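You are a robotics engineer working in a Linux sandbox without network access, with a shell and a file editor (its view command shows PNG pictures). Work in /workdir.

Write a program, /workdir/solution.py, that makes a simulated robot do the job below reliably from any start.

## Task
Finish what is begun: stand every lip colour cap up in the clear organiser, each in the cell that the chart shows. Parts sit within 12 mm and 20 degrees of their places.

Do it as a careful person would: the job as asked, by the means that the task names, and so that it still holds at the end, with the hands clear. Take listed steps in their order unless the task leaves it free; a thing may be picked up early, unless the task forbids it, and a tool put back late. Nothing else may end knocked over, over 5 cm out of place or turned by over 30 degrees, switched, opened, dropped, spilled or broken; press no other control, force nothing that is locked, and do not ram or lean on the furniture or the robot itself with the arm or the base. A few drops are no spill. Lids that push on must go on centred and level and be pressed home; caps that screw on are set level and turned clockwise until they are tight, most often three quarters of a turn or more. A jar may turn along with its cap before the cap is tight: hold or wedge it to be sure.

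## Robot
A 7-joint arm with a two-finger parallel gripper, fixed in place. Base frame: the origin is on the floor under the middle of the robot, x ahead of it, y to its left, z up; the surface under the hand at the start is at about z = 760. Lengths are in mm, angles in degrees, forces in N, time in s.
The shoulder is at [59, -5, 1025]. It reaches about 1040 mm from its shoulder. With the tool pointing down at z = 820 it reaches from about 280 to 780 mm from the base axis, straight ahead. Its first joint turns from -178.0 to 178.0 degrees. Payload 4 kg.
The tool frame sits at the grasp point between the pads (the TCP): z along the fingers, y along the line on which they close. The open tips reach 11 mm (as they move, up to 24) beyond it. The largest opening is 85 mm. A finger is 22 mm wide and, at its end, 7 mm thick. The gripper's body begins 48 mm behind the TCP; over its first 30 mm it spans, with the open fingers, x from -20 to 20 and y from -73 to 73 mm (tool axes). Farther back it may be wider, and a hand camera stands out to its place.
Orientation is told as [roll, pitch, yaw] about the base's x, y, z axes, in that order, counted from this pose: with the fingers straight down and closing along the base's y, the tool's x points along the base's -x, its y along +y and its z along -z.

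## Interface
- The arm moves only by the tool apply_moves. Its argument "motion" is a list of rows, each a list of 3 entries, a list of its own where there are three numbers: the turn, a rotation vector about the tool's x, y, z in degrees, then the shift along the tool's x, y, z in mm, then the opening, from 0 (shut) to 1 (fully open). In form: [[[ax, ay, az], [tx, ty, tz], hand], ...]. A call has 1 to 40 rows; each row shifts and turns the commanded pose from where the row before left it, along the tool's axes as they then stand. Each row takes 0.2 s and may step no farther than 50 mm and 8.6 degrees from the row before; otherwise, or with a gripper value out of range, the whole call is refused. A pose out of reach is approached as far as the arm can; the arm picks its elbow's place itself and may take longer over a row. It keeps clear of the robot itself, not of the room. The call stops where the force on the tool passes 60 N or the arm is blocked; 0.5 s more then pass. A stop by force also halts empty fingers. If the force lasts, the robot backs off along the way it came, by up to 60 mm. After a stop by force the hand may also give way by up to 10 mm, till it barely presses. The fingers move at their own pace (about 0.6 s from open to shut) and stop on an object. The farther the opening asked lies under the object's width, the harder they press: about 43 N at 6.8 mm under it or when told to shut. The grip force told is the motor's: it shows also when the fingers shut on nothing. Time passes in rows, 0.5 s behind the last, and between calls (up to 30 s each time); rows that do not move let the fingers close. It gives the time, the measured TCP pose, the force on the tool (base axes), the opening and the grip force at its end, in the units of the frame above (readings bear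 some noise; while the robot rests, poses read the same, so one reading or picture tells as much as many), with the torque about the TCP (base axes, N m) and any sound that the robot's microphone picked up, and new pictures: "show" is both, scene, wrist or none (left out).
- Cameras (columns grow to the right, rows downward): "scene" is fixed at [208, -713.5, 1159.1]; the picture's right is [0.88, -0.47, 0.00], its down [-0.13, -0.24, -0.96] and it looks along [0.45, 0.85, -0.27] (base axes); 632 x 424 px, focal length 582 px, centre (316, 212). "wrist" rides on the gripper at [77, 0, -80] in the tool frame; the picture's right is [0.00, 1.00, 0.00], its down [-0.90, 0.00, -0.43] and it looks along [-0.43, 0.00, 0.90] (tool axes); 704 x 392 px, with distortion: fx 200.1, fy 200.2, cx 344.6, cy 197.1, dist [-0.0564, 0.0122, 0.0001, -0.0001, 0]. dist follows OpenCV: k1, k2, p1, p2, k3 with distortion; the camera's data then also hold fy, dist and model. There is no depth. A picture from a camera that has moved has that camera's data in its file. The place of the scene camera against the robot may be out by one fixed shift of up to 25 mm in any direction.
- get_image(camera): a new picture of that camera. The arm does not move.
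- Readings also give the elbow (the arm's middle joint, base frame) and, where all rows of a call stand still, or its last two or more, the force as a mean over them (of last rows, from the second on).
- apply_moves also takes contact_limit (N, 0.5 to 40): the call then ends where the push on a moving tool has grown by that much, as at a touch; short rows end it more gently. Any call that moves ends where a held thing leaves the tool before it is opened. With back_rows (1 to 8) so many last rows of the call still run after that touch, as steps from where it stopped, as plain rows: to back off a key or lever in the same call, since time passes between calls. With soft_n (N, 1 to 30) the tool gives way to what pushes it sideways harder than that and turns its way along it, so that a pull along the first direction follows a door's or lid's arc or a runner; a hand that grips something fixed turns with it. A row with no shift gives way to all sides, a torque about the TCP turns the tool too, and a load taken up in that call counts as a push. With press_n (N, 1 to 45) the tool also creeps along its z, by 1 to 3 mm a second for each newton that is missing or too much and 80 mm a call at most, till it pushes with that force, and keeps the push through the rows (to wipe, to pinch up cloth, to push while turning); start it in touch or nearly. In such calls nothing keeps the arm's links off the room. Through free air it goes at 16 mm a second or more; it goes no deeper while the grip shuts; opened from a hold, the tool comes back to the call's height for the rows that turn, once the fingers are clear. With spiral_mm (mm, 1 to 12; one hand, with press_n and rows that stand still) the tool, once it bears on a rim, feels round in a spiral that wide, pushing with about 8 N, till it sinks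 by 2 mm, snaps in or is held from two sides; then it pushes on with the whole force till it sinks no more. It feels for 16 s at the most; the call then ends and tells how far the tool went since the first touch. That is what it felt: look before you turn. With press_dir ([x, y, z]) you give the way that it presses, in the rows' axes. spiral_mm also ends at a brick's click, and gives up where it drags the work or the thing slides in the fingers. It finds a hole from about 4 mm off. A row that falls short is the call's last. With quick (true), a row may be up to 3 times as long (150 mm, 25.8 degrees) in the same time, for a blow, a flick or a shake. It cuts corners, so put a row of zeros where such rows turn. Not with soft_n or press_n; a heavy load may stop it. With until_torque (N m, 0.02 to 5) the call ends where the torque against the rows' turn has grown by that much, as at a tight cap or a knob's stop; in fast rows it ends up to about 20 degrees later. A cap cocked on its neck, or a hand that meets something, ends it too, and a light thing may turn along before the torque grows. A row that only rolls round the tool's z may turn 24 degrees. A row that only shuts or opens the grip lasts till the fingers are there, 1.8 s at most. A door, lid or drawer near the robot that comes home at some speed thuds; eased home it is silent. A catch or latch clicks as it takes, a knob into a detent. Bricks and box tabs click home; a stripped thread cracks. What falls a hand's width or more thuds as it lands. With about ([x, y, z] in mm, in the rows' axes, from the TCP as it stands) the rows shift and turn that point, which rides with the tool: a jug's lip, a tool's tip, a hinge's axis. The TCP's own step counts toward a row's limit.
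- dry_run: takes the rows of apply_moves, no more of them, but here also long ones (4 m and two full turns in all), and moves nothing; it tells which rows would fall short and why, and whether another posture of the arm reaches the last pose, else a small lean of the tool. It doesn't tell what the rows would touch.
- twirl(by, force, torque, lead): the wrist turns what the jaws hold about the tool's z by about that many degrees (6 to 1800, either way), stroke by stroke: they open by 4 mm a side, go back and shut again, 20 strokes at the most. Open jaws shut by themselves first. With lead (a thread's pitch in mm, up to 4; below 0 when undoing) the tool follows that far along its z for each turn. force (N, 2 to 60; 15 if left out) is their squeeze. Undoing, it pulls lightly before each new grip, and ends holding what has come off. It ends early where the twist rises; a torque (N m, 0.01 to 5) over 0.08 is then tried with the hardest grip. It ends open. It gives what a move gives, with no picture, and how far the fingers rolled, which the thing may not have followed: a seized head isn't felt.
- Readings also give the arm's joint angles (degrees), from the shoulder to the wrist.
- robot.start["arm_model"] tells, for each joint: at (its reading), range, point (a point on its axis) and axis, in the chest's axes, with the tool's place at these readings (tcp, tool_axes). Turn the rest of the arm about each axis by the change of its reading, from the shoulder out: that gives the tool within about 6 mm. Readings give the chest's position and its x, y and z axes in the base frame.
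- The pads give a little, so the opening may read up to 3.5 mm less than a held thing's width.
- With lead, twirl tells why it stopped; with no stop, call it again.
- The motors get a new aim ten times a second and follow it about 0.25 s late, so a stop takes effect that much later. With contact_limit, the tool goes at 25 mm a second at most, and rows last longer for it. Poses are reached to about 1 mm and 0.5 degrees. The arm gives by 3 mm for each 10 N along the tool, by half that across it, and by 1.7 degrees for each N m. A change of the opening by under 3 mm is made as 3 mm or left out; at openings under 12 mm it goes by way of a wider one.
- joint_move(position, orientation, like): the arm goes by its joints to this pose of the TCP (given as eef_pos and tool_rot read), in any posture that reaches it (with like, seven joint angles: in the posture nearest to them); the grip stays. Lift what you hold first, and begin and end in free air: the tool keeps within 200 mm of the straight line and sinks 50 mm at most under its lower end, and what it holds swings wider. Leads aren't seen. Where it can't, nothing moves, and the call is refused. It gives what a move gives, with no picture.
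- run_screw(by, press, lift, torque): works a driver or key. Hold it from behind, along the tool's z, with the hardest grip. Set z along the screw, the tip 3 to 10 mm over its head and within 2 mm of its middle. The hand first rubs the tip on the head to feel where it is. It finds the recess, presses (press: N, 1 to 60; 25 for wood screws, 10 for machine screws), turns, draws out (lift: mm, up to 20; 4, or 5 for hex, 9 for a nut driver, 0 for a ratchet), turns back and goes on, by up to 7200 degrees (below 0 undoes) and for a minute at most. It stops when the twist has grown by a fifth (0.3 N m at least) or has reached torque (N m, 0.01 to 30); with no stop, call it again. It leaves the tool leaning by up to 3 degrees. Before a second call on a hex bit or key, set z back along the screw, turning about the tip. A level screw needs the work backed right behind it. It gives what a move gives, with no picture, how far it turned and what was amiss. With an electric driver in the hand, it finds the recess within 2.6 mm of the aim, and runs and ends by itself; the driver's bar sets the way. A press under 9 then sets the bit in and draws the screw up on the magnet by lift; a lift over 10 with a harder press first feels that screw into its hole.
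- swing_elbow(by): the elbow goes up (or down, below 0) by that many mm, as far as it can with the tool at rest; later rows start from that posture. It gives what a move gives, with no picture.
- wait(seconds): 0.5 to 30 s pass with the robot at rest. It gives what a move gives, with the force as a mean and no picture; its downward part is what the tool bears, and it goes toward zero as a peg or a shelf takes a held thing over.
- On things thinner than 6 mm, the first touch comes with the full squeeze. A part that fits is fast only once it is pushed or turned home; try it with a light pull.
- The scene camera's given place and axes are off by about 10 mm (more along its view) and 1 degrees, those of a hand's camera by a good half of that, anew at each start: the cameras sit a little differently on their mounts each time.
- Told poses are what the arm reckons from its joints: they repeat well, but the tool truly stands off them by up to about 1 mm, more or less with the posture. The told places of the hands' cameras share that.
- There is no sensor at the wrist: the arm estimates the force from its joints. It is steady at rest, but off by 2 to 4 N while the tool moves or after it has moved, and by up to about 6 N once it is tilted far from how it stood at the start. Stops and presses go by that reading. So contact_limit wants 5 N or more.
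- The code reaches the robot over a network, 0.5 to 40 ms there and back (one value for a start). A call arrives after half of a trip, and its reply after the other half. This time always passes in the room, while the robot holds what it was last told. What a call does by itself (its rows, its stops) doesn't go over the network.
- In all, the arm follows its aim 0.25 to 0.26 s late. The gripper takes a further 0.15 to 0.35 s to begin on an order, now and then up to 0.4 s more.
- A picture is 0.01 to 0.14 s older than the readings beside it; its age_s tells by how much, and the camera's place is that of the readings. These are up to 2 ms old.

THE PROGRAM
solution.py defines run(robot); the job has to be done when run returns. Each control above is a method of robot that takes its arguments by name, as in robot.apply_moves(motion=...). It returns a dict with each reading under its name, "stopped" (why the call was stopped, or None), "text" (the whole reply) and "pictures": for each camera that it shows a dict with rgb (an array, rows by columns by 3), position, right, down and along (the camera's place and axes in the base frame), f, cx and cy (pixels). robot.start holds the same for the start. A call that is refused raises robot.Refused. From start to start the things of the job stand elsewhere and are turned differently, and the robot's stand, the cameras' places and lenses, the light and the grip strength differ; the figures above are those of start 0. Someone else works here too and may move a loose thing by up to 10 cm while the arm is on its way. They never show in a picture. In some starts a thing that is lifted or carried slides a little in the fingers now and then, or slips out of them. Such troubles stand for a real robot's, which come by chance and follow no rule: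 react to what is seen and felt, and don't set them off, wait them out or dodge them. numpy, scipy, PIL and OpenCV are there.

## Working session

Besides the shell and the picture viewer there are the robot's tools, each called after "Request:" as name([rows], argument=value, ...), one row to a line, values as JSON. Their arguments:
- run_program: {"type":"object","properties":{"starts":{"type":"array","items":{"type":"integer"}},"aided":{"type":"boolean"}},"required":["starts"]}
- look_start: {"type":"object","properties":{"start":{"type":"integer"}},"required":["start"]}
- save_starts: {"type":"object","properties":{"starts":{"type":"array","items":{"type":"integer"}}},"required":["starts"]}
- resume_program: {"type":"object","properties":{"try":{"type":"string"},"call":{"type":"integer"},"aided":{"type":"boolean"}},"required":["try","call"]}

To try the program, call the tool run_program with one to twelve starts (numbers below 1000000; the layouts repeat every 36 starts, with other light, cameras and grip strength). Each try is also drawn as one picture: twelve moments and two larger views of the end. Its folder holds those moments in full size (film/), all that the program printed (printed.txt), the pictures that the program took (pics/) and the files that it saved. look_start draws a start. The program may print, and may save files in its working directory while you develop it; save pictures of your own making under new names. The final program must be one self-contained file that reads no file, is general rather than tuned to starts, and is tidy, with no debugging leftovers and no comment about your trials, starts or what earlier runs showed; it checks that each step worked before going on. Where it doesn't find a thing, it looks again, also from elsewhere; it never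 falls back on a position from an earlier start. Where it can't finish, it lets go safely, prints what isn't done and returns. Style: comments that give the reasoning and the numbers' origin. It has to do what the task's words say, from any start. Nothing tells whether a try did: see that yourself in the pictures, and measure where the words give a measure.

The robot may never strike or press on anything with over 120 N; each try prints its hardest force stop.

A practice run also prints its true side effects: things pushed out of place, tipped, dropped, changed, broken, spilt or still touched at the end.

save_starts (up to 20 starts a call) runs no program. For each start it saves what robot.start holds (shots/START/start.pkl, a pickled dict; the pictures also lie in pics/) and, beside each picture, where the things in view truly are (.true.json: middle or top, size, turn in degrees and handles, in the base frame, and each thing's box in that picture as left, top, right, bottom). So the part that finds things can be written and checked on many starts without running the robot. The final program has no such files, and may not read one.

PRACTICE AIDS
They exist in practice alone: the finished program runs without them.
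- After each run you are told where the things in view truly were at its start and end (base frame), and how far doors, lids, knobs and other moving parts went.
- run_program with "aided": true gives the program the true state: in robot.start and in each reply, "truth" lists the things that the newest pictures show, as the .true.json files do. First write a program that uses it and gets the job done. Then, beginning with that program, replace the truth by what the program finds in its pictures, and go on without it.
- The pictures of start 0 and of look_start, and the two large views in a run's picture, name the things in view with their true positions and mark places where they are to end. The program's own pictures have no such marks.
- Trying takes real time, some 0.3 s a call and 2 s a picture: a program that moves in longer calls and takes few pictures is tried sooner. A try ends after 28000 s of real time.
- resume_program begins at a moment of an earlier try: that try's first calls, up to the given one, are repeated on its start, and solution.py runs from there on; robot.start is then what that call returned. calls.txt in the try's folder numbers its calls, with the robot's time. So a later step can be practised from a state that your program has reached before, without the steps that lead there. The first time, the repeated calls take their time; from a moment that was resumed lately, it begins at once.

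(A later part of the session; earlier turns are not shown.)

Request:
run_program(starts=[360,364,373,379,382,385,393,362,366,370,377], aided=true)

```text
start 360: the program ran to its end; ended at 1764 s after 737 calls; force stops 0; side effects: none; picture: runs/027_start360/film.png
truly, at the start (base frame, mm): clear lipstick organiser middle [527.0, 24.0, 791.0], turned -90.0 degrees; black lipstick middle [618.0, 35.0, 770.0], turned -166.0 degrees; pale pink lemon-print lip gloss middle [661.0, -41.0, 769.0], turned 76.0 degrees; lilac-cap lip gloss middle [669.0, -167.0, 769.0], turned 22.0 degrees; peach lemon-print lip gloss middle [849.0, -190.0, 769.0], turned -119.0 degrees; square pink lipstick middle [771.0, -102.0, 771.0], turned -122.0 degrees; gold-cap lip gloss middle [811.0, -258.0, 768.0], turned -80.0 degrees; crusted cream lip oil middle [733.0, 181.0, 768.0], turned 81.0 degrees; silver-cap lip gloss middle [688.0, -118.0, 768.0], turned 24.0 degrees; purple lip cream middle [584.0, -141.0, 768.0], turned -45.0 degrees; coral and pink lip tint middle [670.0, 15.0, 768.0], turned -161.0 degrees; flower-cap lip gloss middle [656.0, 1.0, 767.0], turned 15.0 degrees; red-striped lip tint middle [681.0, -146.0, 769.0], turned 24.0 degrees; crusted white lip tint middle [737.0, 162.0, 766.0], turned 82.0 degrees; clear pink lip gloss middle [783.0, -44.0, 768.0], turned -103.0 degrees; short pink black-cap lip gloss middle [722.0, 124.0, 768.0], turned 83.0 degrees
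truly, at the end (base frame, mm): clear lipstick organiser middle [526.0, 24.0, 791.0], turned -90.0 degrees; black lipstick middle [489.0, 87.0, 776.0], turned 29.0 degrees; pale pink lemon-print lip gloss middle [491.0, 61.0, 786.0], turned -91.0 degrees; lilac-cap lip gloss middle [489.0, 37.0, 788.0], turned -91.0 degrees; peach lemon-print lip gloss middle [490.0, 12.0, 788.0], turned -107.0 degrees; square pink lipstick middle [490.0, -14.0, 776.0], turned -90.0 degrees; gold-cap lip gloss middle [490.0, -37.0, 789.0], turned -90.0 degrees; crusted cream lip oil middle [514.0, 87.0, 796.0], turned 156.0 degrees; silver-cap lip gloss middle [514.0, 63.0, 803.0], turned -88.0 degrees; purple lip cream middle [515.0, 37.0, 808.0], turned -129.0 degrees; coral and pink lip tint middle [514.0, 11.0, 807.0], turned -162.0 degrees; flower-cap lip gloss middle [516.0, -17.0, 804.0], turned -89.0 degrees; red-striped lip tint middle [515.0, -39.0, 789.0], turned -79.0 degrees; crusted white lip tint middle [539.0, 86.0, 813.0], turned -49.0 degrees; clear pink lip gloss middle [541.0, 62.0, 823.0], turned -89.0 degrees; short pink black-cap lip gloss middle [540.0, 37.0, 806.0], turned 85.0 degrees
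Looking again: square beige slipped out of the fingers.
Looking again: long, black cap was hemmed in.
Looking again: mauve, pink cap slipped out of the fingers.
Looking again: red stripes was hemmed in.
All lip colours stand in their cells.

start 364: the program ran to its end; ended at 1759 s after 713 calls; force stops 0; side effects: none; picture: runs/027_start364/film.png
truly, at the start (base frame, mm): clear lipstick organiser middle [479.0, -86.0, 791.0], turned -93.0 degrees; black lipstick middle [545.0, 66.0, 770.0], turned -175.0 degrees; pale pink lemon-print lip gloss middle [700.0, 7.0, 769.0], turned 54.0 degrees; lilac-cap lip gloss middle [619.0, -167.0, 769.0], turned 22.0 degrees; peach lemon-print lip gloss middle [661.0, -231.0, 769.0], turned -92.0 degrees; square pink lipstick middle [785.0, -83.0, 771.0], turned -114.0 degrees; gold-cap lip gloss middle [776.0, -246.0, 768.0], turned -90.0 degrees; crusted cream lip oil middle [683.0, 181.0, 768.0], turned 81.0 degrees; silver-cap lip gloss middle [696.0, -74.0, 768.0], turned 2.0 degrees; purple lip cream middle [581.0, -123.0, 768.0], turned -13.0 degrees; coral and pink lip tint middle [620.0, 15.0, 768.0], turned -161.0 degrees; flower-cap lip gloss middle [606.0, 1.0, 767.0], turned 15.0 degrees; red-striped lip tint middle [631.0, -146.0, 769.0], turned 24.0 degrees; crusted white lip tint middle [687.0, 162.0, 766.0], turned 82.0 degrees; clear pink lip gloss middle [709.0, -144.0, 768.0], turned -96.0 degrees; short pink black-cap lip gloss middle [672.0, 124.0, 768.0], turned 83.0 degrees
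truly, at the end (base frame, mm): clear lipstick organiser middle [479.0, -86.0, 791.0], turned -93.0 degrees; black lipstick middle [445.0, -21.0, 776.0], turned -115.0 degrees; pale pink lemon-print lip gloss middle [443.0, -46.0, 786.0], turned -95.0 degrees; lilac-cap lip gloss middle [442.0, -71.0, 788.0], turned -114.0 degrees; peach lemon-print lip gloss middle [441.0, -96.0, 788.0], turned -95.0 degrees; gold-cap lip gloss middle [439.0, -145.0, 789.0], turned -62.0 degrees; crusted cream lip oil middle [470.0, -23.0, 796.0], turned 130.0 degrees; silver-cap lip gloss middle [469.0, -47.0, 803.0], turned -101.0 degrees; purple lip cream middle [468.0, -73.0, 808.0], turned -132.0 degrees; coral and pink lip tint middle [466.0, -99.0, 807.0], turned -52.0 degrees; flower-cap lip gloss middle [465.0, -127.0, 804.0], turned -137.0 degrees; crusted white lip tint middle [494.0, -24.0, 813.0], turned -92.0 degrees; clear pink lip gloss middle [492.0, -50.0, 823.0], turned -142.0 degrees; short pink black-cap lip gloss middle [493.0, -73.0, 806.0], turned -94.0 degrees; long red black-cap lip gloss middle [492.0, -100.0, 813.0], turned -96.0 degrees; frosted-cap lip tint middle [489.0, -123.0, 824.0], turned -94.0 degrees
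Looking again: long, black cap was hemmed in.
Looking again: lilac cap, no lemon slipped out of the fingers.
Looking again: cream, crusted slipped out of the fingers.
Looking again: coral and pink slipped out of the fingers.
Looking again: brown, gold cap slipped out of the fingers.
Looking again: brown, gold cap slipped out of the fingers.
All lip colours stand in their cells.

start 373: the program ran to its end; ended at 1535 s after 661 calls; force stops 0; side effects: none; picture: runs/027_start373/film.png
truly, at the start (base frame, mm): clear lipstick organiser middle [478.0, 102.0, 791.0], turned -94.0 degrees; black lipstick middle [568.0, 135.0, 770.0], turned -166.0 degrees; pale pink lemon-print lip gloss middle [611.0, 59.0, 769.0], turned 76.0 degrees; lilac-cap lip gloss middle [619.0, -67.0, 769.0], turned 22.0 degrees; peach lemon-print lip gloss middle [787.0, -50.0, 769.0], turned -97.0 degrees; square pink lipstick middle [671.0, -107.0, 771.0], turned -98.0 degrees; gold-cap lip gloss middle [759.0, -145.0, 768.0], turned -80.0 degrees; crusted cream lip oil middle [683.0, 281.0, 768.0], turned 81.0 degrees; silver-cap lip gloss middle [638.0, -18.0, 768.0], turned 24.0 degrees; purple lip cream middle [578.0, -55.0, 768.0], turned -14.0 degrees; coral and pink lip tint middle [620.0, 115.0, 768.0], turned -161.0 degrees; flower-cap lip gloss middle [606.0, 101.0, 767.0], turned 15.0 degrees; red-striped lip tint middle [631.0, -46.0, 769.0], turned 23.0 degrees; crusted white lip tint middle [687.0, 262.0, 766.0], turned 82.0 degrees; clear pink lip gloss middle [758.0, -7.0, 768.0], turned -86.0 degrees; short pink black-cap lip gloss middle [672.0, 224.0, 768.0], turned 83.0 degrees
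truly, at the end (base frame, mm): clear lipstick organiser middle [478.0, 102.0, 791.0], turned -94.0 degrees; black lipstick middle [446.0, 166.0, 776.0], turned -115.0 degrees; pale pink lemon-print lip gloss middle [444.0, 142.0, 786.0], turned -95.0 degrees; lilac-cap lip gloss middle [443.0, 117.0, 788.0], turned -85.0 degrees; peach lemon-print lip gloss middle [441.0, 93.0, 788.0], turned -116.0 degrees; square pink lipstick middle [439.0, 67.0, 776.0], turned -95.0 degrees; gold-cap lip gloss middle [437.0, 41.0, 789.0], turned -92.0 degrees; crusted cream lip oil middle [469.0, 165.0, 796.0], turned 75.0 degrees; silver-cap lip gloss middle [469.0, 143.0, 803.0], turned -65.0 degrees; purple lip cream middle [468.0, 115.0, 808.0], turned -143.0 degrees; coral and pink lip tint middle [466.0, 90.0, 807.0], turned -77.0 degrees; flower-cap lip gloss middle [463.0, 62.0, 804.0], turned -93.0 degrees; crusted white lip tint middle [496.0, 164.0, 813.0], turned 35.0 degrees; clear pink lip gloss middle [494.0, 139.0, 823.0], turned -96.0 degrees; short pink black-cap lip gloss middle [492.0, 113.0, 806.0], turned -99.0 degrees; long red black-cap lip gloss middle [491.0, 89.0, 813.0], turned -104.0 degrees
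Looking again: long, black cap was hemmed in.
All lip colours stand in their cells.

start 379: the program ran to its end; ended at 1512 s after 618 calls; force stops 0; side effects: none; picture: runs/027_start379/film.png
truly, at the start (base frame, mm): clear lipstick organiser middle [697.0, -36.0, 791.0], turned -91.0 degrees; black lipstick middle [542.0, 67.0, 770.0], turned 175.0 degrees; pale pink lemon-print lip gloss middle [611.0, -41.0, 769.0], turned 76.0 degrees; lilac-cap lip gloss middle [613.0, -166.0, 769.0], turned 32.0 degrees; peach lemon-print lip gloss middle [698.0, -191.0, 769.0], turned -97.0 degrees; square pink lipstick middle [671.0, -207.0, 771.0], turned -98.0 degrees; gold-cap lip gloss middle [715.0, -261.0, 768.0], turned -85.0 degrees; crusted cream lip oil middle [683.0, 181.0, 768.0], turned 81.0 degrees; silver-cap lip gloss middle [638.0, -118.0, 768.0], turned 24.0 degrees; purple lip cream middle [531.0, -109.0, 768.0], turned -7.0 degrees; coral and pink lip tint middle [620.0, 15.0, 768.0], turned -161.0 degrees; flower-cap lip gloss middle [606.0, 1.0, 767.0], turned 15.0 degrees; red-striped lip tint middle [631.0, -146.0, 769.0], turned 24.0 degrees; crusted white lip tint middle [687.0, 162.0, 766.0], turned 82.0 degrees; clear pink lip gloss middle [712.0, -139.0, 768.0], turned -93.0 degrees; short pink black-cap lip gloss middle [672.0, 124.0, 768.0], turned 83.0 degrees
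truly, at the end (base frame, mm): clear lipstick organiser middle [697.0, -36.0, 791.0], turned -91.0 degrees; black lipstick middle [661.0, 27.0, 776.0], turned -113.0 degrees; pale pink lemon-print lip gloss middle [661.0, 3.0, 786.0], turned -92.0 degrees; lilac-cap lip gloss middle [660.0, -24.0, 788.0], turned -92.0 degrees; peach lemon-print lip gloss middle [659.0, -48.0, 788.0], turned -119.0 degrees; square pink lipstick middle [659.0, -72.0, 776.0], turned -91.0 degrees; gold-cap lip gloss middle [658.0, -97.0, 789.0], turned -102.0 degrees; crusted cream lip oil middle [686.0, 26.0, 796.0], turned -142.0 degrees; silver-cap lip gloss middle [685.0, 4.0, 803.0], turned -81.0 degrees; purple lip cream middle [684.0, -23.0, 808.0], turned -141.0 degrees; coral and pink lip tint middle [683.0, -48.0, 807.0], turned -111.0 degrees; crusted white lip tint middle [711.0, 26.0, 813.0], turned 119.0 degrees; clear pink lip gloss middle [710.0, 1.0, 823.0], turned -94.0 degrees; frosted-cap lip tint middle [707.0, -74.0, 824.0], turned -92.0 degrees; square silver lip gloss middle [736.0, 25.0, 829.0], turned -91.0 degrees; square beige lip gloss middle [736.0, 1.0, 831.0], turned -91.0 degrees
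Looking again: short, black cap was hemmed in.
Looking again: long, black cap was hemmed in.
All lip colours stand in their cells.

start 382: the program ran to its end; ended at 1654 s after 682 calls; force stops 0; side effects: none; picture: runs/027_start382/film.png
truly, at the start (base frame, mm): clear lipstick organiser middle [697.0, -86.0, 791.0], turned -91.0 degrees; black lipstick middle [504.0, -78.0, 770.0], turned -152.0 degrees; pale pink lemon-print lip gloss middle [611.0, -91.0, 769.0], turned 76.0 degrees; lilac-cap lip gloss middle [619.0, -217.0, 769.0], turned 22.0 degrees; peach lemon-print lip gloss middle [698.0, -241.0, 769.0], turned -97.0 degrees; square pink lipstick middle [671.0, -257.0, 771.0], turned -98.0 degrees; gold-cap lip gloss middle [693.0, -310.0, 768.0], turned -91.0 degrees; crusted cream lip oil middle [683.0, 131.0, 768.0], turned 81.0 degrees; silver-cap lip gloss middle [638.0, -168.0, 768.0], turned 24.0 degrees; purple lip cream middle [557.0, -217.0, 768.0], turned -34.0 degrees; coral and pink lip tint middle [620.0, -35.0, 768.0], turned -161.0 degrees; flower-cap lip gloss middle [606.0, -49.0, 767.0], turned 15.0 degrees; red-striped lip tint middle [631.0, -196.0, 769.0], turned 24.0 degrees; crusted white lip tint middle [687.0, 112.0, 766.0], turned 82.0 degrees; clear pink lip gloss middle [709.0, -194.0, 768.0], turned -96.0 degrees; short pink black-cap lip gloss middle [672.0, 74.0, 768.0], turned 83.0 degrees
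truly, at the end (base frame, mm): clear lipstick organiser middle [697.0, -86.0, 791.0], turned -91.0 degrees; black lipstick middle [662.0, -22.0, 776.0], turned -115.0 degrees; pale pink lemon-print lip gloss middle [660.0, -48.0, 786.0], turned -92.0 degrees; lilac-cap lip gloss middle [659.0, -73.0, 788.0], turned -93.0 degrees; peach lemon-print lip gloss middle [660.0, -98.0, 788.0], turned -106.0 degrees; square pink lipstick middle [660.0, -124.0, 776.0], turned -91.0 degrees; gold-cap lip gloss middle [659.0, -148.0, 789.0], turned -52.0 degrees; crusted cream lip oil middle [686.0, -24.0, 796.0], turned 100.0 degrees; silver-cap lip gloss middle [685.0, -45.0, 803.0], turned -102.0 degrees; purple lip cream middle [685.0, -72.0, 808.0], turned 176.0 degrees; coral and pink lip tint middle [682.0, -95.0, 807.0], turned -139.0 degrees; crusted white lip tint middle [711.0, -24.0, 813.0], turned 86.0 degrees; clear pink lip gloss middle [709.0, -48.0, 823.0], turned -81.0 degrees; pink-cap lip gloss middle [708.0, -148.0, 825.0], turned -96.0 degrees; square silver lip gloss middle [736.0, -24.0, 829.0], turned -91.0 degrees; square beige lip gloss middle [733.0, -50.0, 831.0], turned -86.0 degrees
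Looking again: short, black cap was hemmed in.
Looking again: square pink lipstick slipped out of the fingers.
Looking again: peach, lemon was hemmed in.
Looking again: brown, gold cap slipped out of the fingers.
All lip colours stand in their cells.

start 385: the program ran to its end; ended at 1476 s after 614 calls; force stops 0; side effects: none; picture: runs/027_start385/film.png
truly, at the start (base frame, mm): clear lipstick organiser middle [697.0, 14.0, 791.0], turned -91.0 degrees; black lipstick middle [531.0, 74.0, 770.0], turned -172.0 degrees; pale pink lemon-print lip gloss middle [611.0, 9.0, 769.0], turned 76.0 degrees; lilac-cap lip gloss middle [612.0, -127.0, 769.0], turned 24.0 degrees; peach lemon-print lip gloss middle [706.0, -142.0, 769.0], turned -95.0 degrees; square pink lipstick middle [624.0, -187.0, 771.0], turned -94.0 degrees; gold-cap lip gloss middle [802.0, -181.0, 768.0], turned -84.0 degrees; crusted cream lip oil middle [683.0, 231.0, 768.0], turned 81.0 degrees; silver-cap lip gloss middle [638.0, -68.0, 768.0], turned 24.0 degrees; purple lip cream middle [546.0, -82.0, 768.0], turned 1.0 degrees; coral and pink lip tint middle [620.0, 65.0, 768.0], turned -161.0 degrees; flower-cap lip gloss middle [606.0, 51.0, 767.0], turned 15.0 degrees; red-striped lip tint middle [631.0, -96.0, 769.0], turned 24.0 degrees; crusted white lip tint middle [687.0, 212.0, 766.0], turned 82.0 degrees; clear pink lip gloss middle [709.0, -94.0, 768.0], turned -96.0 degrees; short pink black-cap lip gloss middle [672.0, 174.0, 768.0], turned 83.0 degrees
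truly, at the end (base frame, mm): clear lipstick organiser middle [698.0, 14.0, 791.0], turned -91.0 degrees; black lipstick middle [662.0, 78.0, 776.0], turned -113.0 degrees; pale pink lemon-print lip gloss middle [662.0, 51.0, 786.0], turned -92.0 degrees; lilac-cap lip gloss middle [660.0, 28.0, 788.0], turned -91.0 degrees; peach lemon-print lip gloss middle [661.0, 2.0, 788.0], turned -104.0 degrees; square pink lipstick middle [660.0, -23.0, 776.0], turned -90.0 degrees; gold-cap lip gloss middle [659.0, -48.0, 789.0], turned -90.0 degrees; crusted cream lip oil middle [686.0, 77.0, 796.0], turned -13.0 degrees; purple lip cream middle [686.0, 26.0, 808.0], turned -142.0 degrees; coral and pink lip tint middle [686.0, 1.0, 807.0], turned -92.0 degrees; crusted white lip tint middle [712.0, 77.0, 813.0], turned -21.0 degrees; clear pink lip gloss middle [711.0, 51.0, 823.0], turned -92.0 degrees; frosted-cap lip tint middle [709.0, -22.0, 824.0], turned -94.0 degrees; pink-cap lip gloss middle [709.0, -49.0, 825.0], turned -20.0 degrees; square silver lip gloss middle [736.0, 76.0, 829.0], turned -91.0 degrees; square beige lip gloss middle [735.0, 52.0, 831.0], turned -89.0 degrees
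Looking again: short, black cap was hemmed in.
Looking again: long, black cap was hemmed in.
All lip colours stand in their cells.

start 393: the program ran to its end; ended at 1865 s after 780 calls; force stops 0; side effects: none; picture: runs/027_start393/film.png
truly, at the start (base frame, mm): clear lipstick organiser middle [697.0, 14.0, 791.0], turned -91.0 degrees; black lipstick middle [556.0, 107.0, 770.0], turned -157.0 degrees; pale pink lemon-print lip gloss middle [611.0, 9.0, 769.0], turned 76.0 degrees; lilac-cap lip gloss middle [621.0, -140.0, 769.0], turned 16.0 degrees; peach lemon-print lip gloss middle [699.0, -140.0, 769.0], turned -97.0 degrees; square pink lipstick middle [671.0, -157.0, 771.0], turned -98.0 degrees; gold-cap lip gloss middle [705.0, -207.0, 768.0], turned -81.0 degrees; crusted cream lip oil middle [546.0, 228.0, 768.0], turned 119.0 degrees; silver-cap lip gloss middle [638.0, -68.0, 768.0], turned 24.0 degrees; purple lip cream middle [531.0, -72.0, 768.0], turned -35.0 degrees; coral and pink lip tint middle [620.0, 65.0, 768.0], turned -161.0 degrees; flower-cap lip gloss middle [606.0, 52.0, 767.0], turned 16.0 degrees; red-striped lip tint middle [631.0, -95.0, 769.0], turned 24.0 degrees; crusted white lip tint middle [687.0, 212.0, 766.0], turned 82.0 degrees; clear pink lip gloss middle [709.0, -94.0, 768.0], turned -96.0 degrees; short pink black-cap lip gloss middle [672.0, 175.0, 768.0], turned 83.0 degrees
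truly, at the end (base frame, mm): clear lipstick organiser middle [701.0, 18.0, 791.0], turned -92.0 degrees; black lipstick middle [666.0, 81.0, 776.0], turned -109.0 degrees; pale pink lemon-print lip gloss middle [665.0, 55.0, 786.0], turned -129.0 degrees; lilac-cap lip gloss middle [664.0, 32.0, 788.0], turned -74.0 degrees; peach lemon-print lip gloss middle [664.0, 6.0, 788.0], turned -94.0 degrees; square pink lipstick middle [663.0, -19.0, 776.0], turned -92.0 degrees; gold-cap lip gloss middle [661.0, -44.0, 789.0], turned -91.0 degrees; purple lip cream middle [690.0, 31.0, 808.0], turned -142.0 degrees; coral and pink lip tint middle [688.0, 4.0, 807.0], turned -91.0 degrees; flower-cap lip gloss middle [688.0, -21.0, 804.0], turned -92.0 degrees; red-striped lip tint middle [686.0, -44.0, 789.0], turned 73.0 degrees; crusted white lip tint middle [715.0, 80.0, 813.0], turned 21.0 degrees; clear pink lip gloss middle [714.0, 55.0, 823.0], turned 79.0 degrees; frosted-cap lip tint middle [712.0, -19.0, 824.0], turned -136.0 degrees; pink-cap lip gloss middle [711.0, -47.0, 825.0], turned -41.0 degrees; square silver lip gloss middle [740.0, 80.0, 829.0], turned -91.0 degrees
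Looking again: short, black cap was hemmed in.
Looking again: short, black cap was hemmed in.
Looking again: red stripes was hemmed in.
All lip colours stand in their cells.

start 362: the program ran to its end; ended at 1393 s after 578 calls; force stops 0; side effects: none; picture: runs/027_start362/film.png
truly, at the start (base frame, mm): clear lipstick organiser middle [723.0, 60.0, 791.0], turned -91.0 degrees; black lipstick middle [513.0, 134.0, 770.0], turned -154.0 degrees; pale pink lemon-print lip gloss middle [611.0, 59.0, 769.0], turned 76.0 degrees; lilac-cap lip gloss middle [619.0, -67.0, 769.0], turned 22.0 degrees; peach lemon-print lip gloss middle [699.0, -91.0, 769.0], turned -97.0 degrees; square pink lipstick middle [625.0, -122.0, 771.0], turned -102.0 degrees; gold-cap lip gloss middle [792.0, -123.0, 768.0], turned -83.0 degrees; crusted cream lip oil middle [683.0, 281.0, 768.0], turned 81.0 degrees; silver-cap lip gloss middle [638.0, -18.0, 768.0], turned 24.0 degrees; purple lip cream middle [554.0, -33.0, 768.0], turned 6.0 degrees; coral and pink lip tint middle [620.0, 115.0, 768.0], turned -161.0 degrees; flower-cap lip gloss middle [606.0, 101.0, 767.0], turned 15.0 degrees; red-striped lip tint middle [631.0, -46.0, 769.0], turned 24.0 degrees; crusted white lip tint middle [687.0, 262.0, 766.0], turned 82.0 degrees; clear pink lip gloss middle [709.0, -44.0, 768.0], turned -96.0 degrees; short pink black-cap lip gloss middle [672.0, 224.0, 768.0], turned 83.0 degrees
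truly, at the end (base frame, mm): clear lipstick organiser middle [723.0, 60.0, 791.0], turned -91.0 degrees; black lipstick middle [686.0, 125.0, 776.0], turned -112.0 degrees; pale pink lemon-print lip gloss middle [685.0, 98.0, 786.0], turned -92.0 degrees; lilac-cap lip gloss middle [686.0, 73.0, 788.0], turned -92.0 degrees; peach lemon-print lip gloss middle [685.0, 49.0, 788.0], turned -109.0 degrees; square pink lipstick middle [684.0, 23.0, 776.0], turned -93.0 degrees; gold-cap lip gloss middle [683.0, -1.0, 789.0], turned -89.0 degrees; crusted cream lip oil middle [710.0, 123.0, 796.0], turned -170.0 degrees; purple lip cream middle [711.0, 73.0, 808.0], turned -120.0 degrees; coral and pink lip tint middle [709.0, 49.0, 807.0], turned -104.0 degrees; crusted white lip tint middle [736.0, 122.0, 813.0], turned -30.0 degrees; clear pink lip gloss middle [736.0, 98.0, 823.0], turned -80.0 degrees; short pink black-cap lip gloss middle [737.0, 73.0, 806.0], turned -77.0 degrees; long red black-cap lip gloss middle [735.0, 46.0, 813.0], turned -53.0 degrees; frosted-cap lip tint middle [734.0, 22.0, 824.0], turned -1.0 degrees; pink-cap lip gloss middle [735.0, -5.0, 825.0], turned -95.0 degrees
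Looking again: long, black cap was hemmed in.
All lip colours stand in their cells.

start 366: the program ran to its end; ended at 1711 s after 692 calls; force stops 0; side effects: none; picture: runs/027_start366/film.png
truly, at the start (base frame, mm): clear lipstick organiser middle [479.0, -33.0, 791.0], turned -92.0 degrees; black lipstick middle [568.0, -15.0, 770.0], turned -166.0 degrees; pale pink lemon-print lip gloss middle [611.0, -91.0, 769.0], turned 76.0 degrees; lilac-cap lip gloss middle [549.0, -192.0, 769.0], turned 1.0 degrees; peach lemon-print lip gloss middle [721.0, -259.0, 769.0], turned -103.0 degrees; square pink lipstick middle [593.0, -287.0, 771.0], turned -95.0 degrees; gold-cap lip gloss middle [716.0, -307.0, 768.0], turned -92.0 degrees; crusted cream lip oil middle [683.0, 131.0, 768.0], turned 81.0 degrees; silver-cap lip gloss middle [638.0, -168.0, 768.0], turned 24.0 degrees; purple lip cream middle [701.0, -75.0, 768.0], turned 14.0 degrees; coral and pink lip tint middle [620.0, -35.0, 768.0], turned -161.0 degrees; flower-cap lip gloss middle [606.0, -49.0, 767.0], turned 15.0 degrees; red-striped lip tint middle [631.0, -196.0, 769.0], turned 24.0 degrees; crusted white lip tint middle [687.0, 112.0, 766.0], turned 82.0 degrees; clear pink lip gloss middle [790.0, -143.0, 768.0], turned -75.0 degrees; short pink black-cap lip gloss middle [672.0, 74.0, 768.0], turned 83.0 degrees
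truly, at the end (base frame, mm): clear lipstick organiser middle [479.0, -33.0, 791.0], turned -92.0 degrees; black lipstick middle [443.0, 31.0, 776.0], turned -111.0 degrees; pale pink lemon-print lip gloss middle [443.0, 5.0, 786.0], turned -95.0 degrees; lilac-cap lip gloss middle [442.0, -20.0, 788.0], turned -90.0 degrees; peach lemon-print lip gloss middle [440.0, -44.0, 788.0], turned -113.0 degrees; square pink lipstick middle [440.0, -70.0, 776.0], turned -93.0 degrees; gold-cap lip gloss middle [440.0, -96.0, 789.0], turned -101.0 degrees; crusted cream lip oil middle [468.0, 29.0, 796.0], turned -80.0 degrees; silver-cap lip gloss middle [467.0, 5.0, 803.0], turned -62.0 degrees; purple lip cream middle [467.0, -18.0, 808.0], turned -120.0 degrees; coral and pink lip tint middle [465.0, -46.0, 807.0], turned -131.0 degrees; flower-cap lip gloss middle [466.0, -73.0, 804.0], turned -90.0 degrees; red-striped lip tint middle [465.0, -95.0, 789.0], turned -124.0 degrees; crusted white lip tint middle [494.0, 29.0, 813.0], turned -90.0 degrees; clear pink lip gloss middle [493.0, 3.0, 823.0], turned -92.0 degrees; long red black-cap lip gloss middle [491.0, -45.0, 813.0], turned -148.0 degrees
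Looking again: long, black cap was hemmed in.
Looking again: slim white, crusted was hemmed in.
Looking again: peach, lemon is not in sight.
All lip colours stand in their cells.

start 370: the program ran to its end; ended at 1485 s after 609 calls; force stops 0; side effects: none; picture: runs/027_start370/film.png
truly, at the start (base frame, mm): clear lipstick organiser middle [697.0, -36.0, 791.0], turned -91.0 degrees; black lipstick middle [542.0, 48.0, 770.0], turned -171.0 degrees; pale pink lemon-print lip gloss middle [611.0, -41.0, 769.0], turned 76.0 degrees; lilac-cap lip gloss middle [604.0, -202.0, 769.0], turned -3.0 degrees; peach lemon-print lip gloss middle [698.0, -191.0, 769.0], turned -97.0 degrees; square pink lipstick middle [663.0, -239.0, 771.0], turned -81.0 degrees; gold-cap lip gloss middle [801.0, -222.0, 768.0], turned -115.0 degrees; crusted cream lip oil middle [683.0, 181.0, 768.0], turned 81.0 degrees; silver-cap lip gloss middle [638.0, -118.0, 768.0], turned 24.0 degrees; purple lip cream middle [535.0, -99.0, 768.0], turned 8.0 degrees; coral and pink lip tint middle [620.0, 15.0, 768.0], turned -161.0 degrees; flower-cap lip gloss middle [606.0, 1.0, 767.0], turned 15.0 degrees; red-striped lip tint middle [631.0, -146.0, 769.0], turned 24.0 degrees; crusted white lip tint middle [687.0, 162.0, 766.0], turned 82.0 degrees; clear pink lip gloss middle [709.0, -144.0, 768.0], turned -96.0 degrees; short pink black-cap lip gloss middle [672.0, 124.0, 768.0], turned 83.0 degrees
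truly, at the end (base frame, mm): clear lipstick organiser middle [697.0, -36.0, 791.0], turned -91.0 degrees; black lipstick middle [661.0, 26.0, 776.0], turned -111.0 degrees; pale pink lemon-print lip gloss middle [661.0, 1.0, 786.0], turned -91.0 degrees; lilac-cap lip gloss middle [661.0, -22.0, 788.0], turned -92.0 degrees; peach lemon-print lip gloss middle [661.0, -47.0, 788.0], turned -94.0 degrees; square pink lipstick middle [660.0, -73.0, 776.0], turned -91.0 degrees; gold-cap lip gloss middle [659.0, -99.0, 789.0], turned -110.0 degrees; purple lip cream middle [685.0, -24.0, 808.0], turned -122.0 degrees; coral and pink lip tint middle [684.0, -50.0, 807.0], turned -120.0 degrees; red-striped lip tint middle [684.0, -98.0, 789.0], turned -84.0 degrees; long red black-cap lip gloss middle [709.0, -49.0, 813.0], turned -101.0 degrees; frosted-cap lip tint middle [709.0, -72.0, 824.0], turned -116.0 degrees; pink-cap lip gloss middle [709.0, -101.0, 825.0], turned -95.0 degrees; square silver lip gloss middle [736.0, 26.0, 829.0], turned -91.0 degrees; square beige lip gloss middle [736.0, 1.0, 831.0], turned -91.0 degrees; tulip-top lip gloss middle [735.0, -24.0, 831.0], turned -91.0 degrees
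Looking again: long, black cap was hemmed in.
Looking again: long, black cap was hemmed in.
All lip colours stand in their cells.

start 377: the program ran to its end; ended at 1556 s after 642 calls; force stops 0; side effects: none; picture: runs/027_start377/film.png
truly, at the start (base frame, mm): clear lipstick organiser middle [697.0, 64.0, 791.0], turned -91.0 degrees; black lipstick middle [533.0, 142.0, 770.0], turned -152.0 degrees; pale pink lemon-print lip gloss middle [611.0, 59.0, 769.0], turned 76.0 degrees; lilac-cap lip gloss middle [619.0, -67.0, 769.0], turned 22.0 degrees; peach lemon-print lip gloss middle [699.0, -91.0, 769.0], turned -97.0 degrees; square pink lipstick middle [739.0, -139.0, 771.0], turned -96.0 degrees; gold-cap lip gloss middle [643.0, -149.0, 768.0], turned -87.0 degrees; crusted cream lip oil middle [683.0, 281.0, 768.0], turned 81.0 degrees; silver-cap lip gloss middle [638.0, -18.0, 768.0], turned 24.0 degrees; purple lip cream middle [523.0, -24.0, 768.0], turned -35.0 degrees; coral and pink lip tint middle [620.0, 115.0, 768.0], turned -161.0 degrees; flower-cap lip gloss middle [606.0, 101.0, 767.0], turned 15.0 degrees; red-striped lip tint middle [631.0, -46.0, 769.0], turned 24.0 degrees; crusted white lip tint middle [687.0, 262.0, 766.0], turned 82.0 degrees; clear pink lip gloss middle [709.0, -44.0, 768.0], turned -96.0 degrees; short pink black-cap lip gloss middle [672.0, 224.0, 768.0], turned 83.0 degrees
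truly, at the end (base frame, mm): clear lipstick organiser middle [701.0, 66.0, 791.0], turned -89.0 degrees; black lipstick middle [663.0, 128.0, 776.0], turned -109.0 degrees; pale pink lemon-print lip gloss middle [663.0, 104.0, 786.0], turned -115.0 degrees; lilac-cap lip gloss middle [663.0, 79.0, 788.0], turned -120.0 degrees; peach lemon-print lip gloss middle [665.0, 53.0, 788.0], turned -112.0 degrees; square pink lipstick middle [664.0, 28.0, 776.0], turned -88.0 degrees; gold-cap lip gloss middle [665.0, 4.0, 789.0], turned -105.0 degrees; crusted cream lip oil middle [687.0, 128.0, 796.0], turned -88.0 degrees; purple lip cream middle [688.0, 78.0, 808.0], turned -119.0 degrees; coral and pink lip tint middle [689.0, 54.0, 807.0], turned -90.0 degrees; crusted white lip tint middle [714.0, 127.0, 813.0], turned -90.0 degrees; clear pink lip gloss middle [713.0, 102.0, 823.0], turned -88.0 degrees; long red black-cap lip gloss middle [713.0, 52.0, 813.0], turned -53.0 degrees; frosted-cap lip tint middle [712.0, 29.0, 824.0], turned -92.0 degrees; pink-cap lip gloss middle [715.0, -1.0, 825.0], turned -87.0 degrees; square silver lip gloss middle [737.0, 128.0, 829.0], turned -89.0 degrees
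Looking again: red, silver cap was hemmed in.
Looking again: red stripes was hemmed in.
Looking again: lilac cap, no lemon slipped out of the fingers.
All lip colours stand in their cells.
```

View /workdir/runs/027_start364/film.png

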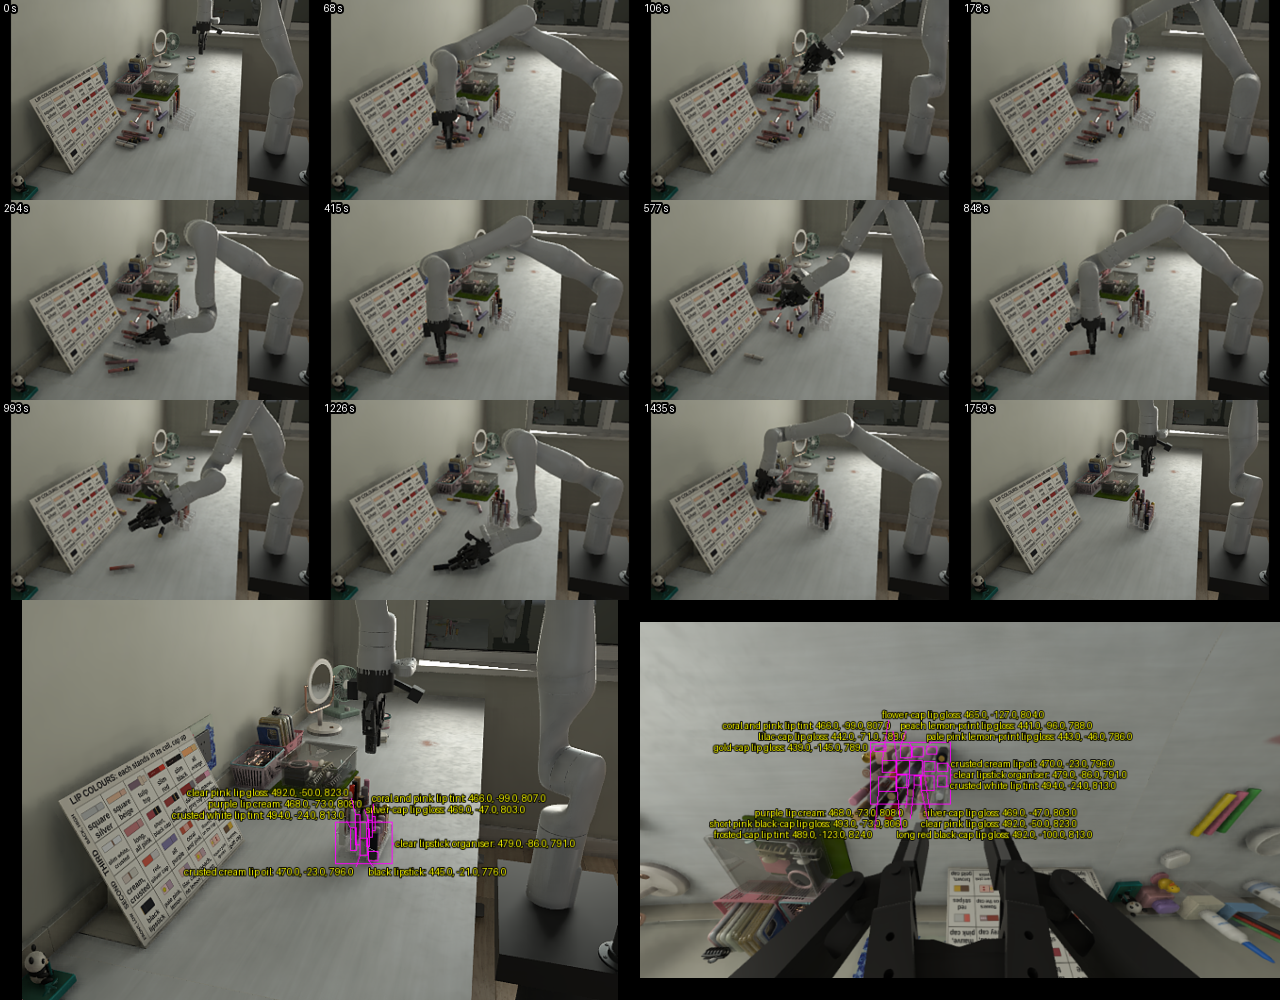

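```bash
cd /workdir; cat > /tmp/ends.py <<'EOF'
import glob,cv2,sys,numpy as np
ims=[]
for d in sorted(glob.glob('/workdir/runs/'+sys.argv[1]+'*'))[int(sys.argv[2]):int(sys.argv[3])]:
    f=sorted(glob.glob(d+'/pics/*_wrist.png'))[-2]
    im=cv2.imread(f).astype(np.float32); im=im*170/np.percentile(im,70)
    im=cv2.resize(np.clip(im[70:300,230:460],0,255).astype(np.uint8)[::-1,::-1],None,fx=2,fy=2,interpolation=cv2.INTER_CUBIC)
    cv2.putText(im,d.split('start')[1],(4,18),0,.6,(0,0,255),2); ims.append(im)
ims+=[ims[0]*0]*(-len(ims)%3)
cv2.imwrite('/tmp/a.png',np.vstack([np.hstack(ims[i:i+3]) for i in range(0,len(ims),3)]))
EOF
python /tmp/ends.py 027 0 6; cp /tmp/a.png /tmp/a1.png; python /tmp/ends.py 027 6 12
```

```text
(no output)
```

View /tmp/a1.png

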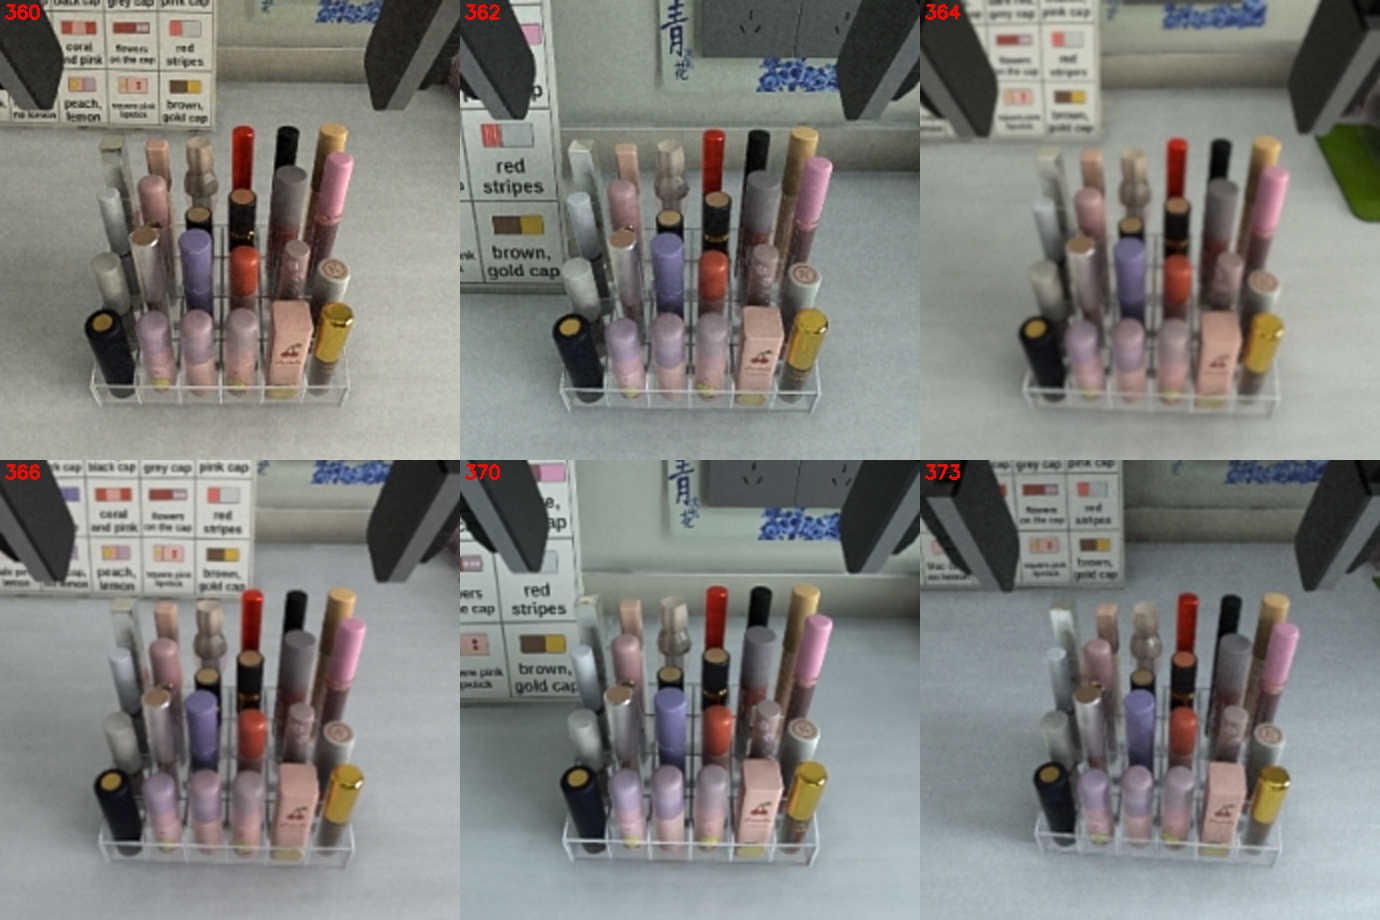

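View /tmp/a.png

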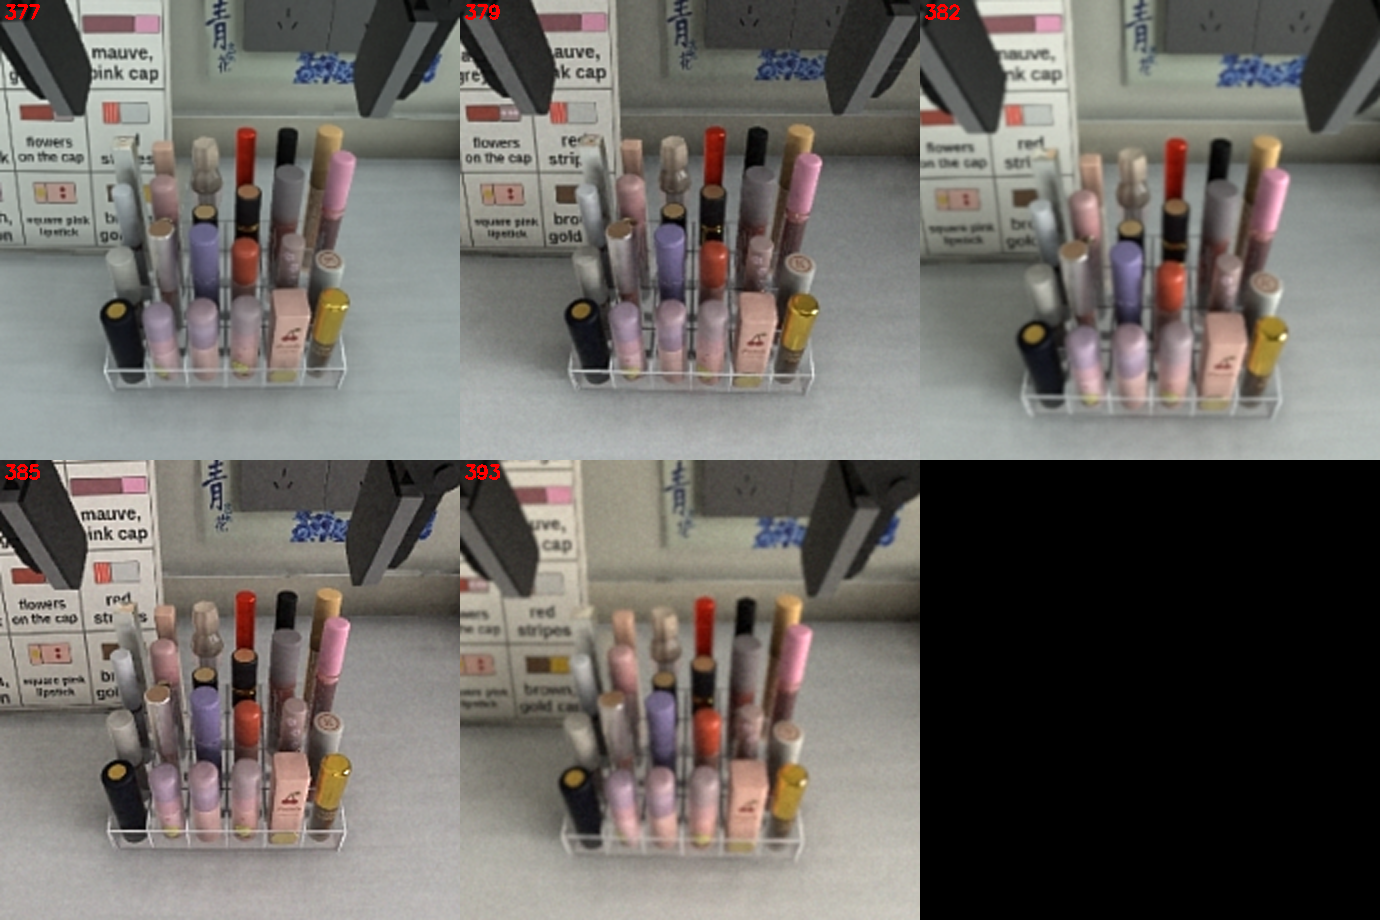

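```bash
cd /workdir; cat src/c_hand.py; sed -n 1,59p src/e_tubes.py; grep -n -B12 -A6 "not in sight" runs/027_start366/trace.txt | grep -v find_upright | cut -c1-170
```

```text
# ---------------------------------------------------------------- the shape of the hand

PAD_HALF_WIDTH, PAD_THICKNESS = 11.0, 7.5


def tip_reach(opening):
    """How far the finger tips reach beyond the TCP: each finger swings on a 57.5 mm link, so 10.5 mm when open
    and 24 mm when nearly shut."""
    return math.sqrt(57.5 ** 2 - (opening / 2 - 5.7) ** 2) - 33.6


def prism(outline, half_width, spacing):
    """Points on the walls of a body with this (y, z) outline that spans x = +-half_width."""
    outline = np.array(outline, float)
    rim = np.concatenate([np.linspace(a, b, max(1, round(np.linalg.norm(b - a) / spacing)), endpoint=False)
                          for a, b in zip(outline, np.roll(outline, -1, axis=0))])
    layers = np.linspace(-half_width, half_width, max(3, round(2 * half_width / spacing) + 1))
    return np.array([[x, y, z] for x in layers for y, z in rim])


def link(a, b, radius):
    """Outline of a bar with round ends between two pivots."""
    arc = radius * level(bearing(b - a) + np.linspace(-90, 90, 5))[:, :2]
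    return np.concatenate([b + arc, a - arc])


@functools.lru_cache(maxsize=None)
def finger_parts(opening):
    """Surface points (tool frame) of each convex part of both fingers at this whole opening, pads first.
    The linkage was measured in the hand camera's pictures."""
    y, z = opening / 2, tip_reach(opening)
    knuckle_root, driver_root = np.array([13.2, -78.0]), np.array([30.6, -84.0])
    knuckle = np.array([y + 7.5, z - 44.5])
    heel = knuckle + [18.0, -6.5]
    driver = driver_root + 31.7 * level(bearing(knuckle - knuckle_root) - 56.7)[:2]
    back = y + PAD_THICKNESS
    half = [prism([[y, z], [back, z], [back, z - 37.5], [y, z - 37.5]], PAD_HALF_WIDTH, 3.7),
            prism([[back, z - 6], [y + 11, z - 8], [y + 13.4, z - 15], [y + 13.4, z - 41], [back, z - 41]], 6.7, 5),
            prism(link(knuckle, heel, 6), 6.7, 7), prism(link(heel, driver, 6), 12, 8),
            prism(link(driver_root, driver, 7), 12, 12), prism(link(knuckle_root, knuckle, 6.5), 19.5, 10)]
    return [part * [1, side, 1] for part in half for side in (1, -1)]


def drum(radius, front, back):
    return np.array([radius * level(a) + z * UP for a in range(0, 360, 20) for z in np.arange(front, back, -15)])


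PALM = prism([[-14, -48.5], [14, -48.5], [38, -72], [38, -90], [-38, -90], [-38, -72]], 20, 10)
# The gripper's base, the arm's last link, the plug opposite the camera, and the camera on its bracket.
HAND_BODY = np.concatenate([
    PALM, drum(39, -82, -140), drum(48, -140, -350),
    prism([[-16, -98], [16, -98], [16, -145], [-16, -145]], 12.5, 12) + [-42.5, 0, 0],
    prism([[-26, -70], [26, -70], [26, -135], [-26, -135]], 28, 14) + [85, 0, 0]])


def hand_points(opening):
    return np.concatenate(finger_parts(round(opening)) + [HAND_BODY])
# ---------------------------------------------------------------- the lip colours

class Kind:
    """One lip colour: its size, and its colours from the foot to the top of the cap."""

    def __init__(self, name, width, faces, bands, square=False):
        self.name, self.width, self.square = name, width, square
        self.radius = width / 2
        ends, colours = zip(*(band.split(":") for band in bands.split()))
        self.length = float(ends[-1])
        self.faces = self.tones_from(faces.split())
        fine = np.arange(0, self.length, 0.25)
        blurred = gaussian_filter1d(self.tones_from(colours)[np.searchsorted(np.array(ends, float), fine)], 4, axis=0)
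        self.stations = np.linspace(2, self.length - 2, round(self.length / 2))
        self.tones = blurred[(self.stations * 4).astype(int)]

    @staticmethod
    def tones_from(colours):
        return tones_of(np.array([list(bytes.fromhex(colour)) for colour in colours]) / 128)


# The chart as it reads: rows of six from the back row to the front row, each from left to right. Widths and colours
# were measured in the hand camera's pictures. After the name and the width come the colours of the foot's and the
# cap's end face, then each band's far end (mm from the foot) and colour: rrggbb when the bare table is 808080.
KINDS = [
    Kind("square silver", 14, "737371 7d776a", "65:7d7c7a 72:7f6f6b 85:86827f 92:80726e 108:898785", square=True),
    Kind("square beige", 12, "6f6661 8b756a", "8:6f655f 78:7d6b61 108:8d7264", square=True),
    Kind("tulip top", 16, "747274 877c70", "5:706d6f 24:5c565a 57:595057 74:645a5d 109:908276"),
    Kind("slim red", 12, "4f3c3d 882215",
         "14:4f3637 21:634c4d 46:502928 63:4c201f 68:583431 76:451e1d 79:611d18 88:841b10 116:981f11"),
    Kind("slim black", 12, "59585a 121313", "20:484749 47:221f1e 65:1d1717 69:383231 79:201919 116:0d0d0d"),
    Kind("all orange", 16, "79726f 886c49", "12:776c68 23:7c6a63 27:6b4e3d 66:744f39 79:6b4d3c 117:7f6545"),
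    Kind("slim white, crusted", 12.5, "777676 848486", "55:817f80 60:585352 102.5:808082"),
    Kind("long, all pink", 16, "442f2c 685b5a", "4:665a5a 75:785657 79:654c4a 86:81695c 104:7a5c5b 108:6c5a59"),
    Kind("short, black cap", 16, "403c3c 29292a",
         "4:413b3b 7:4e3a3a 25:663f40 44:654344 48:4a3b34 61:2d2923 67:4c422e 70:28251f 86:242425"),
    Kind("long, black cap", 16, "5f5d5d 2a292a",
         "4:5d5a59 7:594847 56:623e3b 59:573d39 62:47392e 75:302a21 80:524731 83:2d291f 101:201f20"),
    Kind("dark red, grey cap", 17, "564846 524f51", "9:534340 52:4f2f2c 68:573b36 80:4b302e 85:493937 115:484243"),
    Kind("mauve, pink cap", 14, "413737 775862", "8:3f3333 43:3f2e2e 82:3d2f30 90:5b4244 122.5:74515c"),
    Kind("cream, crusted", 16, "78726e 777471", "39:877e78 44:685e56 83:827e78"),
    Kind("red, silver cap", 15, "523430 9c8786", "6:4e4847 9:674945 53:6b3f38 56:55403c 102:746c68"),
    Kind("all purple", 17, "636068 1d1a22", "13:575360 51:4f4a60 97:4d475e 101:494652"),
    Kind("coral and pink", 16, "381f1b 552a23",
         "4:5e372f 28:743a2e 31:81534a 62:8e675f 65:723f35 85:703226 89.5:743f36"),
    Kind("flowers on the cap", 13.5, "4d3f2d 322c2c", "14:5a2c26 30:663e38 47:61433e 58:58433f 89:705d5e 94:5f5554"),
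    Kind("red stripes", 18, "86796d 2f2a28",
         "4:8b776b 12:89564b 15:86433a 23:8c4f46 26:823f37 29:835f58 76:797671 80:4c4b4a"),
    Kind("black lipstick", 20, "5c4c24 1a1a1a", "4:1e1a14 9:151414 66:0d0d11 70.5:18181a"),
    Kind("pale pink, lemon", 18, "786969 675d65",
         "8:867170 11:73624e 20:817549 23:87745e 36:8f7475 51:80656a 69:6c5d68"),
    Kind("lilac cap, no lemon", 18, "8c7976 2c2728", "42:816864 69:61525b 74:4d4448"),
    Kind("peach, lemon", 18, "523d39 645d5e", "8:8c6b63 11:79614c 21:87764b 24:8b705a 40:8e6c67 55:886a6b 73:766668"),
    Kind("square pink lipstick", 20, "5d4944 726865",
         "5:8c7460 18:8e7b54 21:8a715a 51:94736a 56:7a544c 73:937369 77:7b6b67", square=True),
    Kind("brown, gold cap", 16.5, "332c26 6d6146", "30:3f362d 41:4f4336 44:5c4b28 75:7b6224 79:6f5f38"),
]


1104-   Job.inspect -> (., ., .) 1.5s
1110:PRINT Looking again: peach, lemon is not in sight.
1111-> Job.survey 
1112-   Route.plan -> ((), [-29.9   9.7  -0.  113.9 -15.4  40.   40.3], (P[ 454.3 -166.   975. ][  0.  20. 180.], P[ 520. -190.  975.][  0.  20. 180.])) 0.2s
1113-   #531 apply w2166 c1341 [437.2, -92.8, 979.7] [0.1, -24.7, -0.1] F [-1.0, 1.7, 1.0] g 37.5 0.1 J [-91  30 -96 123  46  42 151]   
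1114-   #532 joint w2168 c1344 [420.7, -109.7, 917.4] [10.4, -4.0, -58.9] F [-1.1, 2.1, 0.0] g 37.5 0.1 J [-69  25 -62 118  28  42 113]   
1115-   #533 joint w2170 c1346 [422.7, -130.4, 920.7] [7.6, 6.7, -119.1] F [-0.8, 1.9, -0.7] g 37.5 0.0 J [-50  17 -31 116   5  40  77]   
1116-   #534 joint w2174 c1349 [454.4, -166.5, 975.6] [0.1, 20.1, -179.9] F [-1.3, 1.2, -1.2] g 37.5 0.0 J [-31  10  -1 114 -15  40  40]   
```

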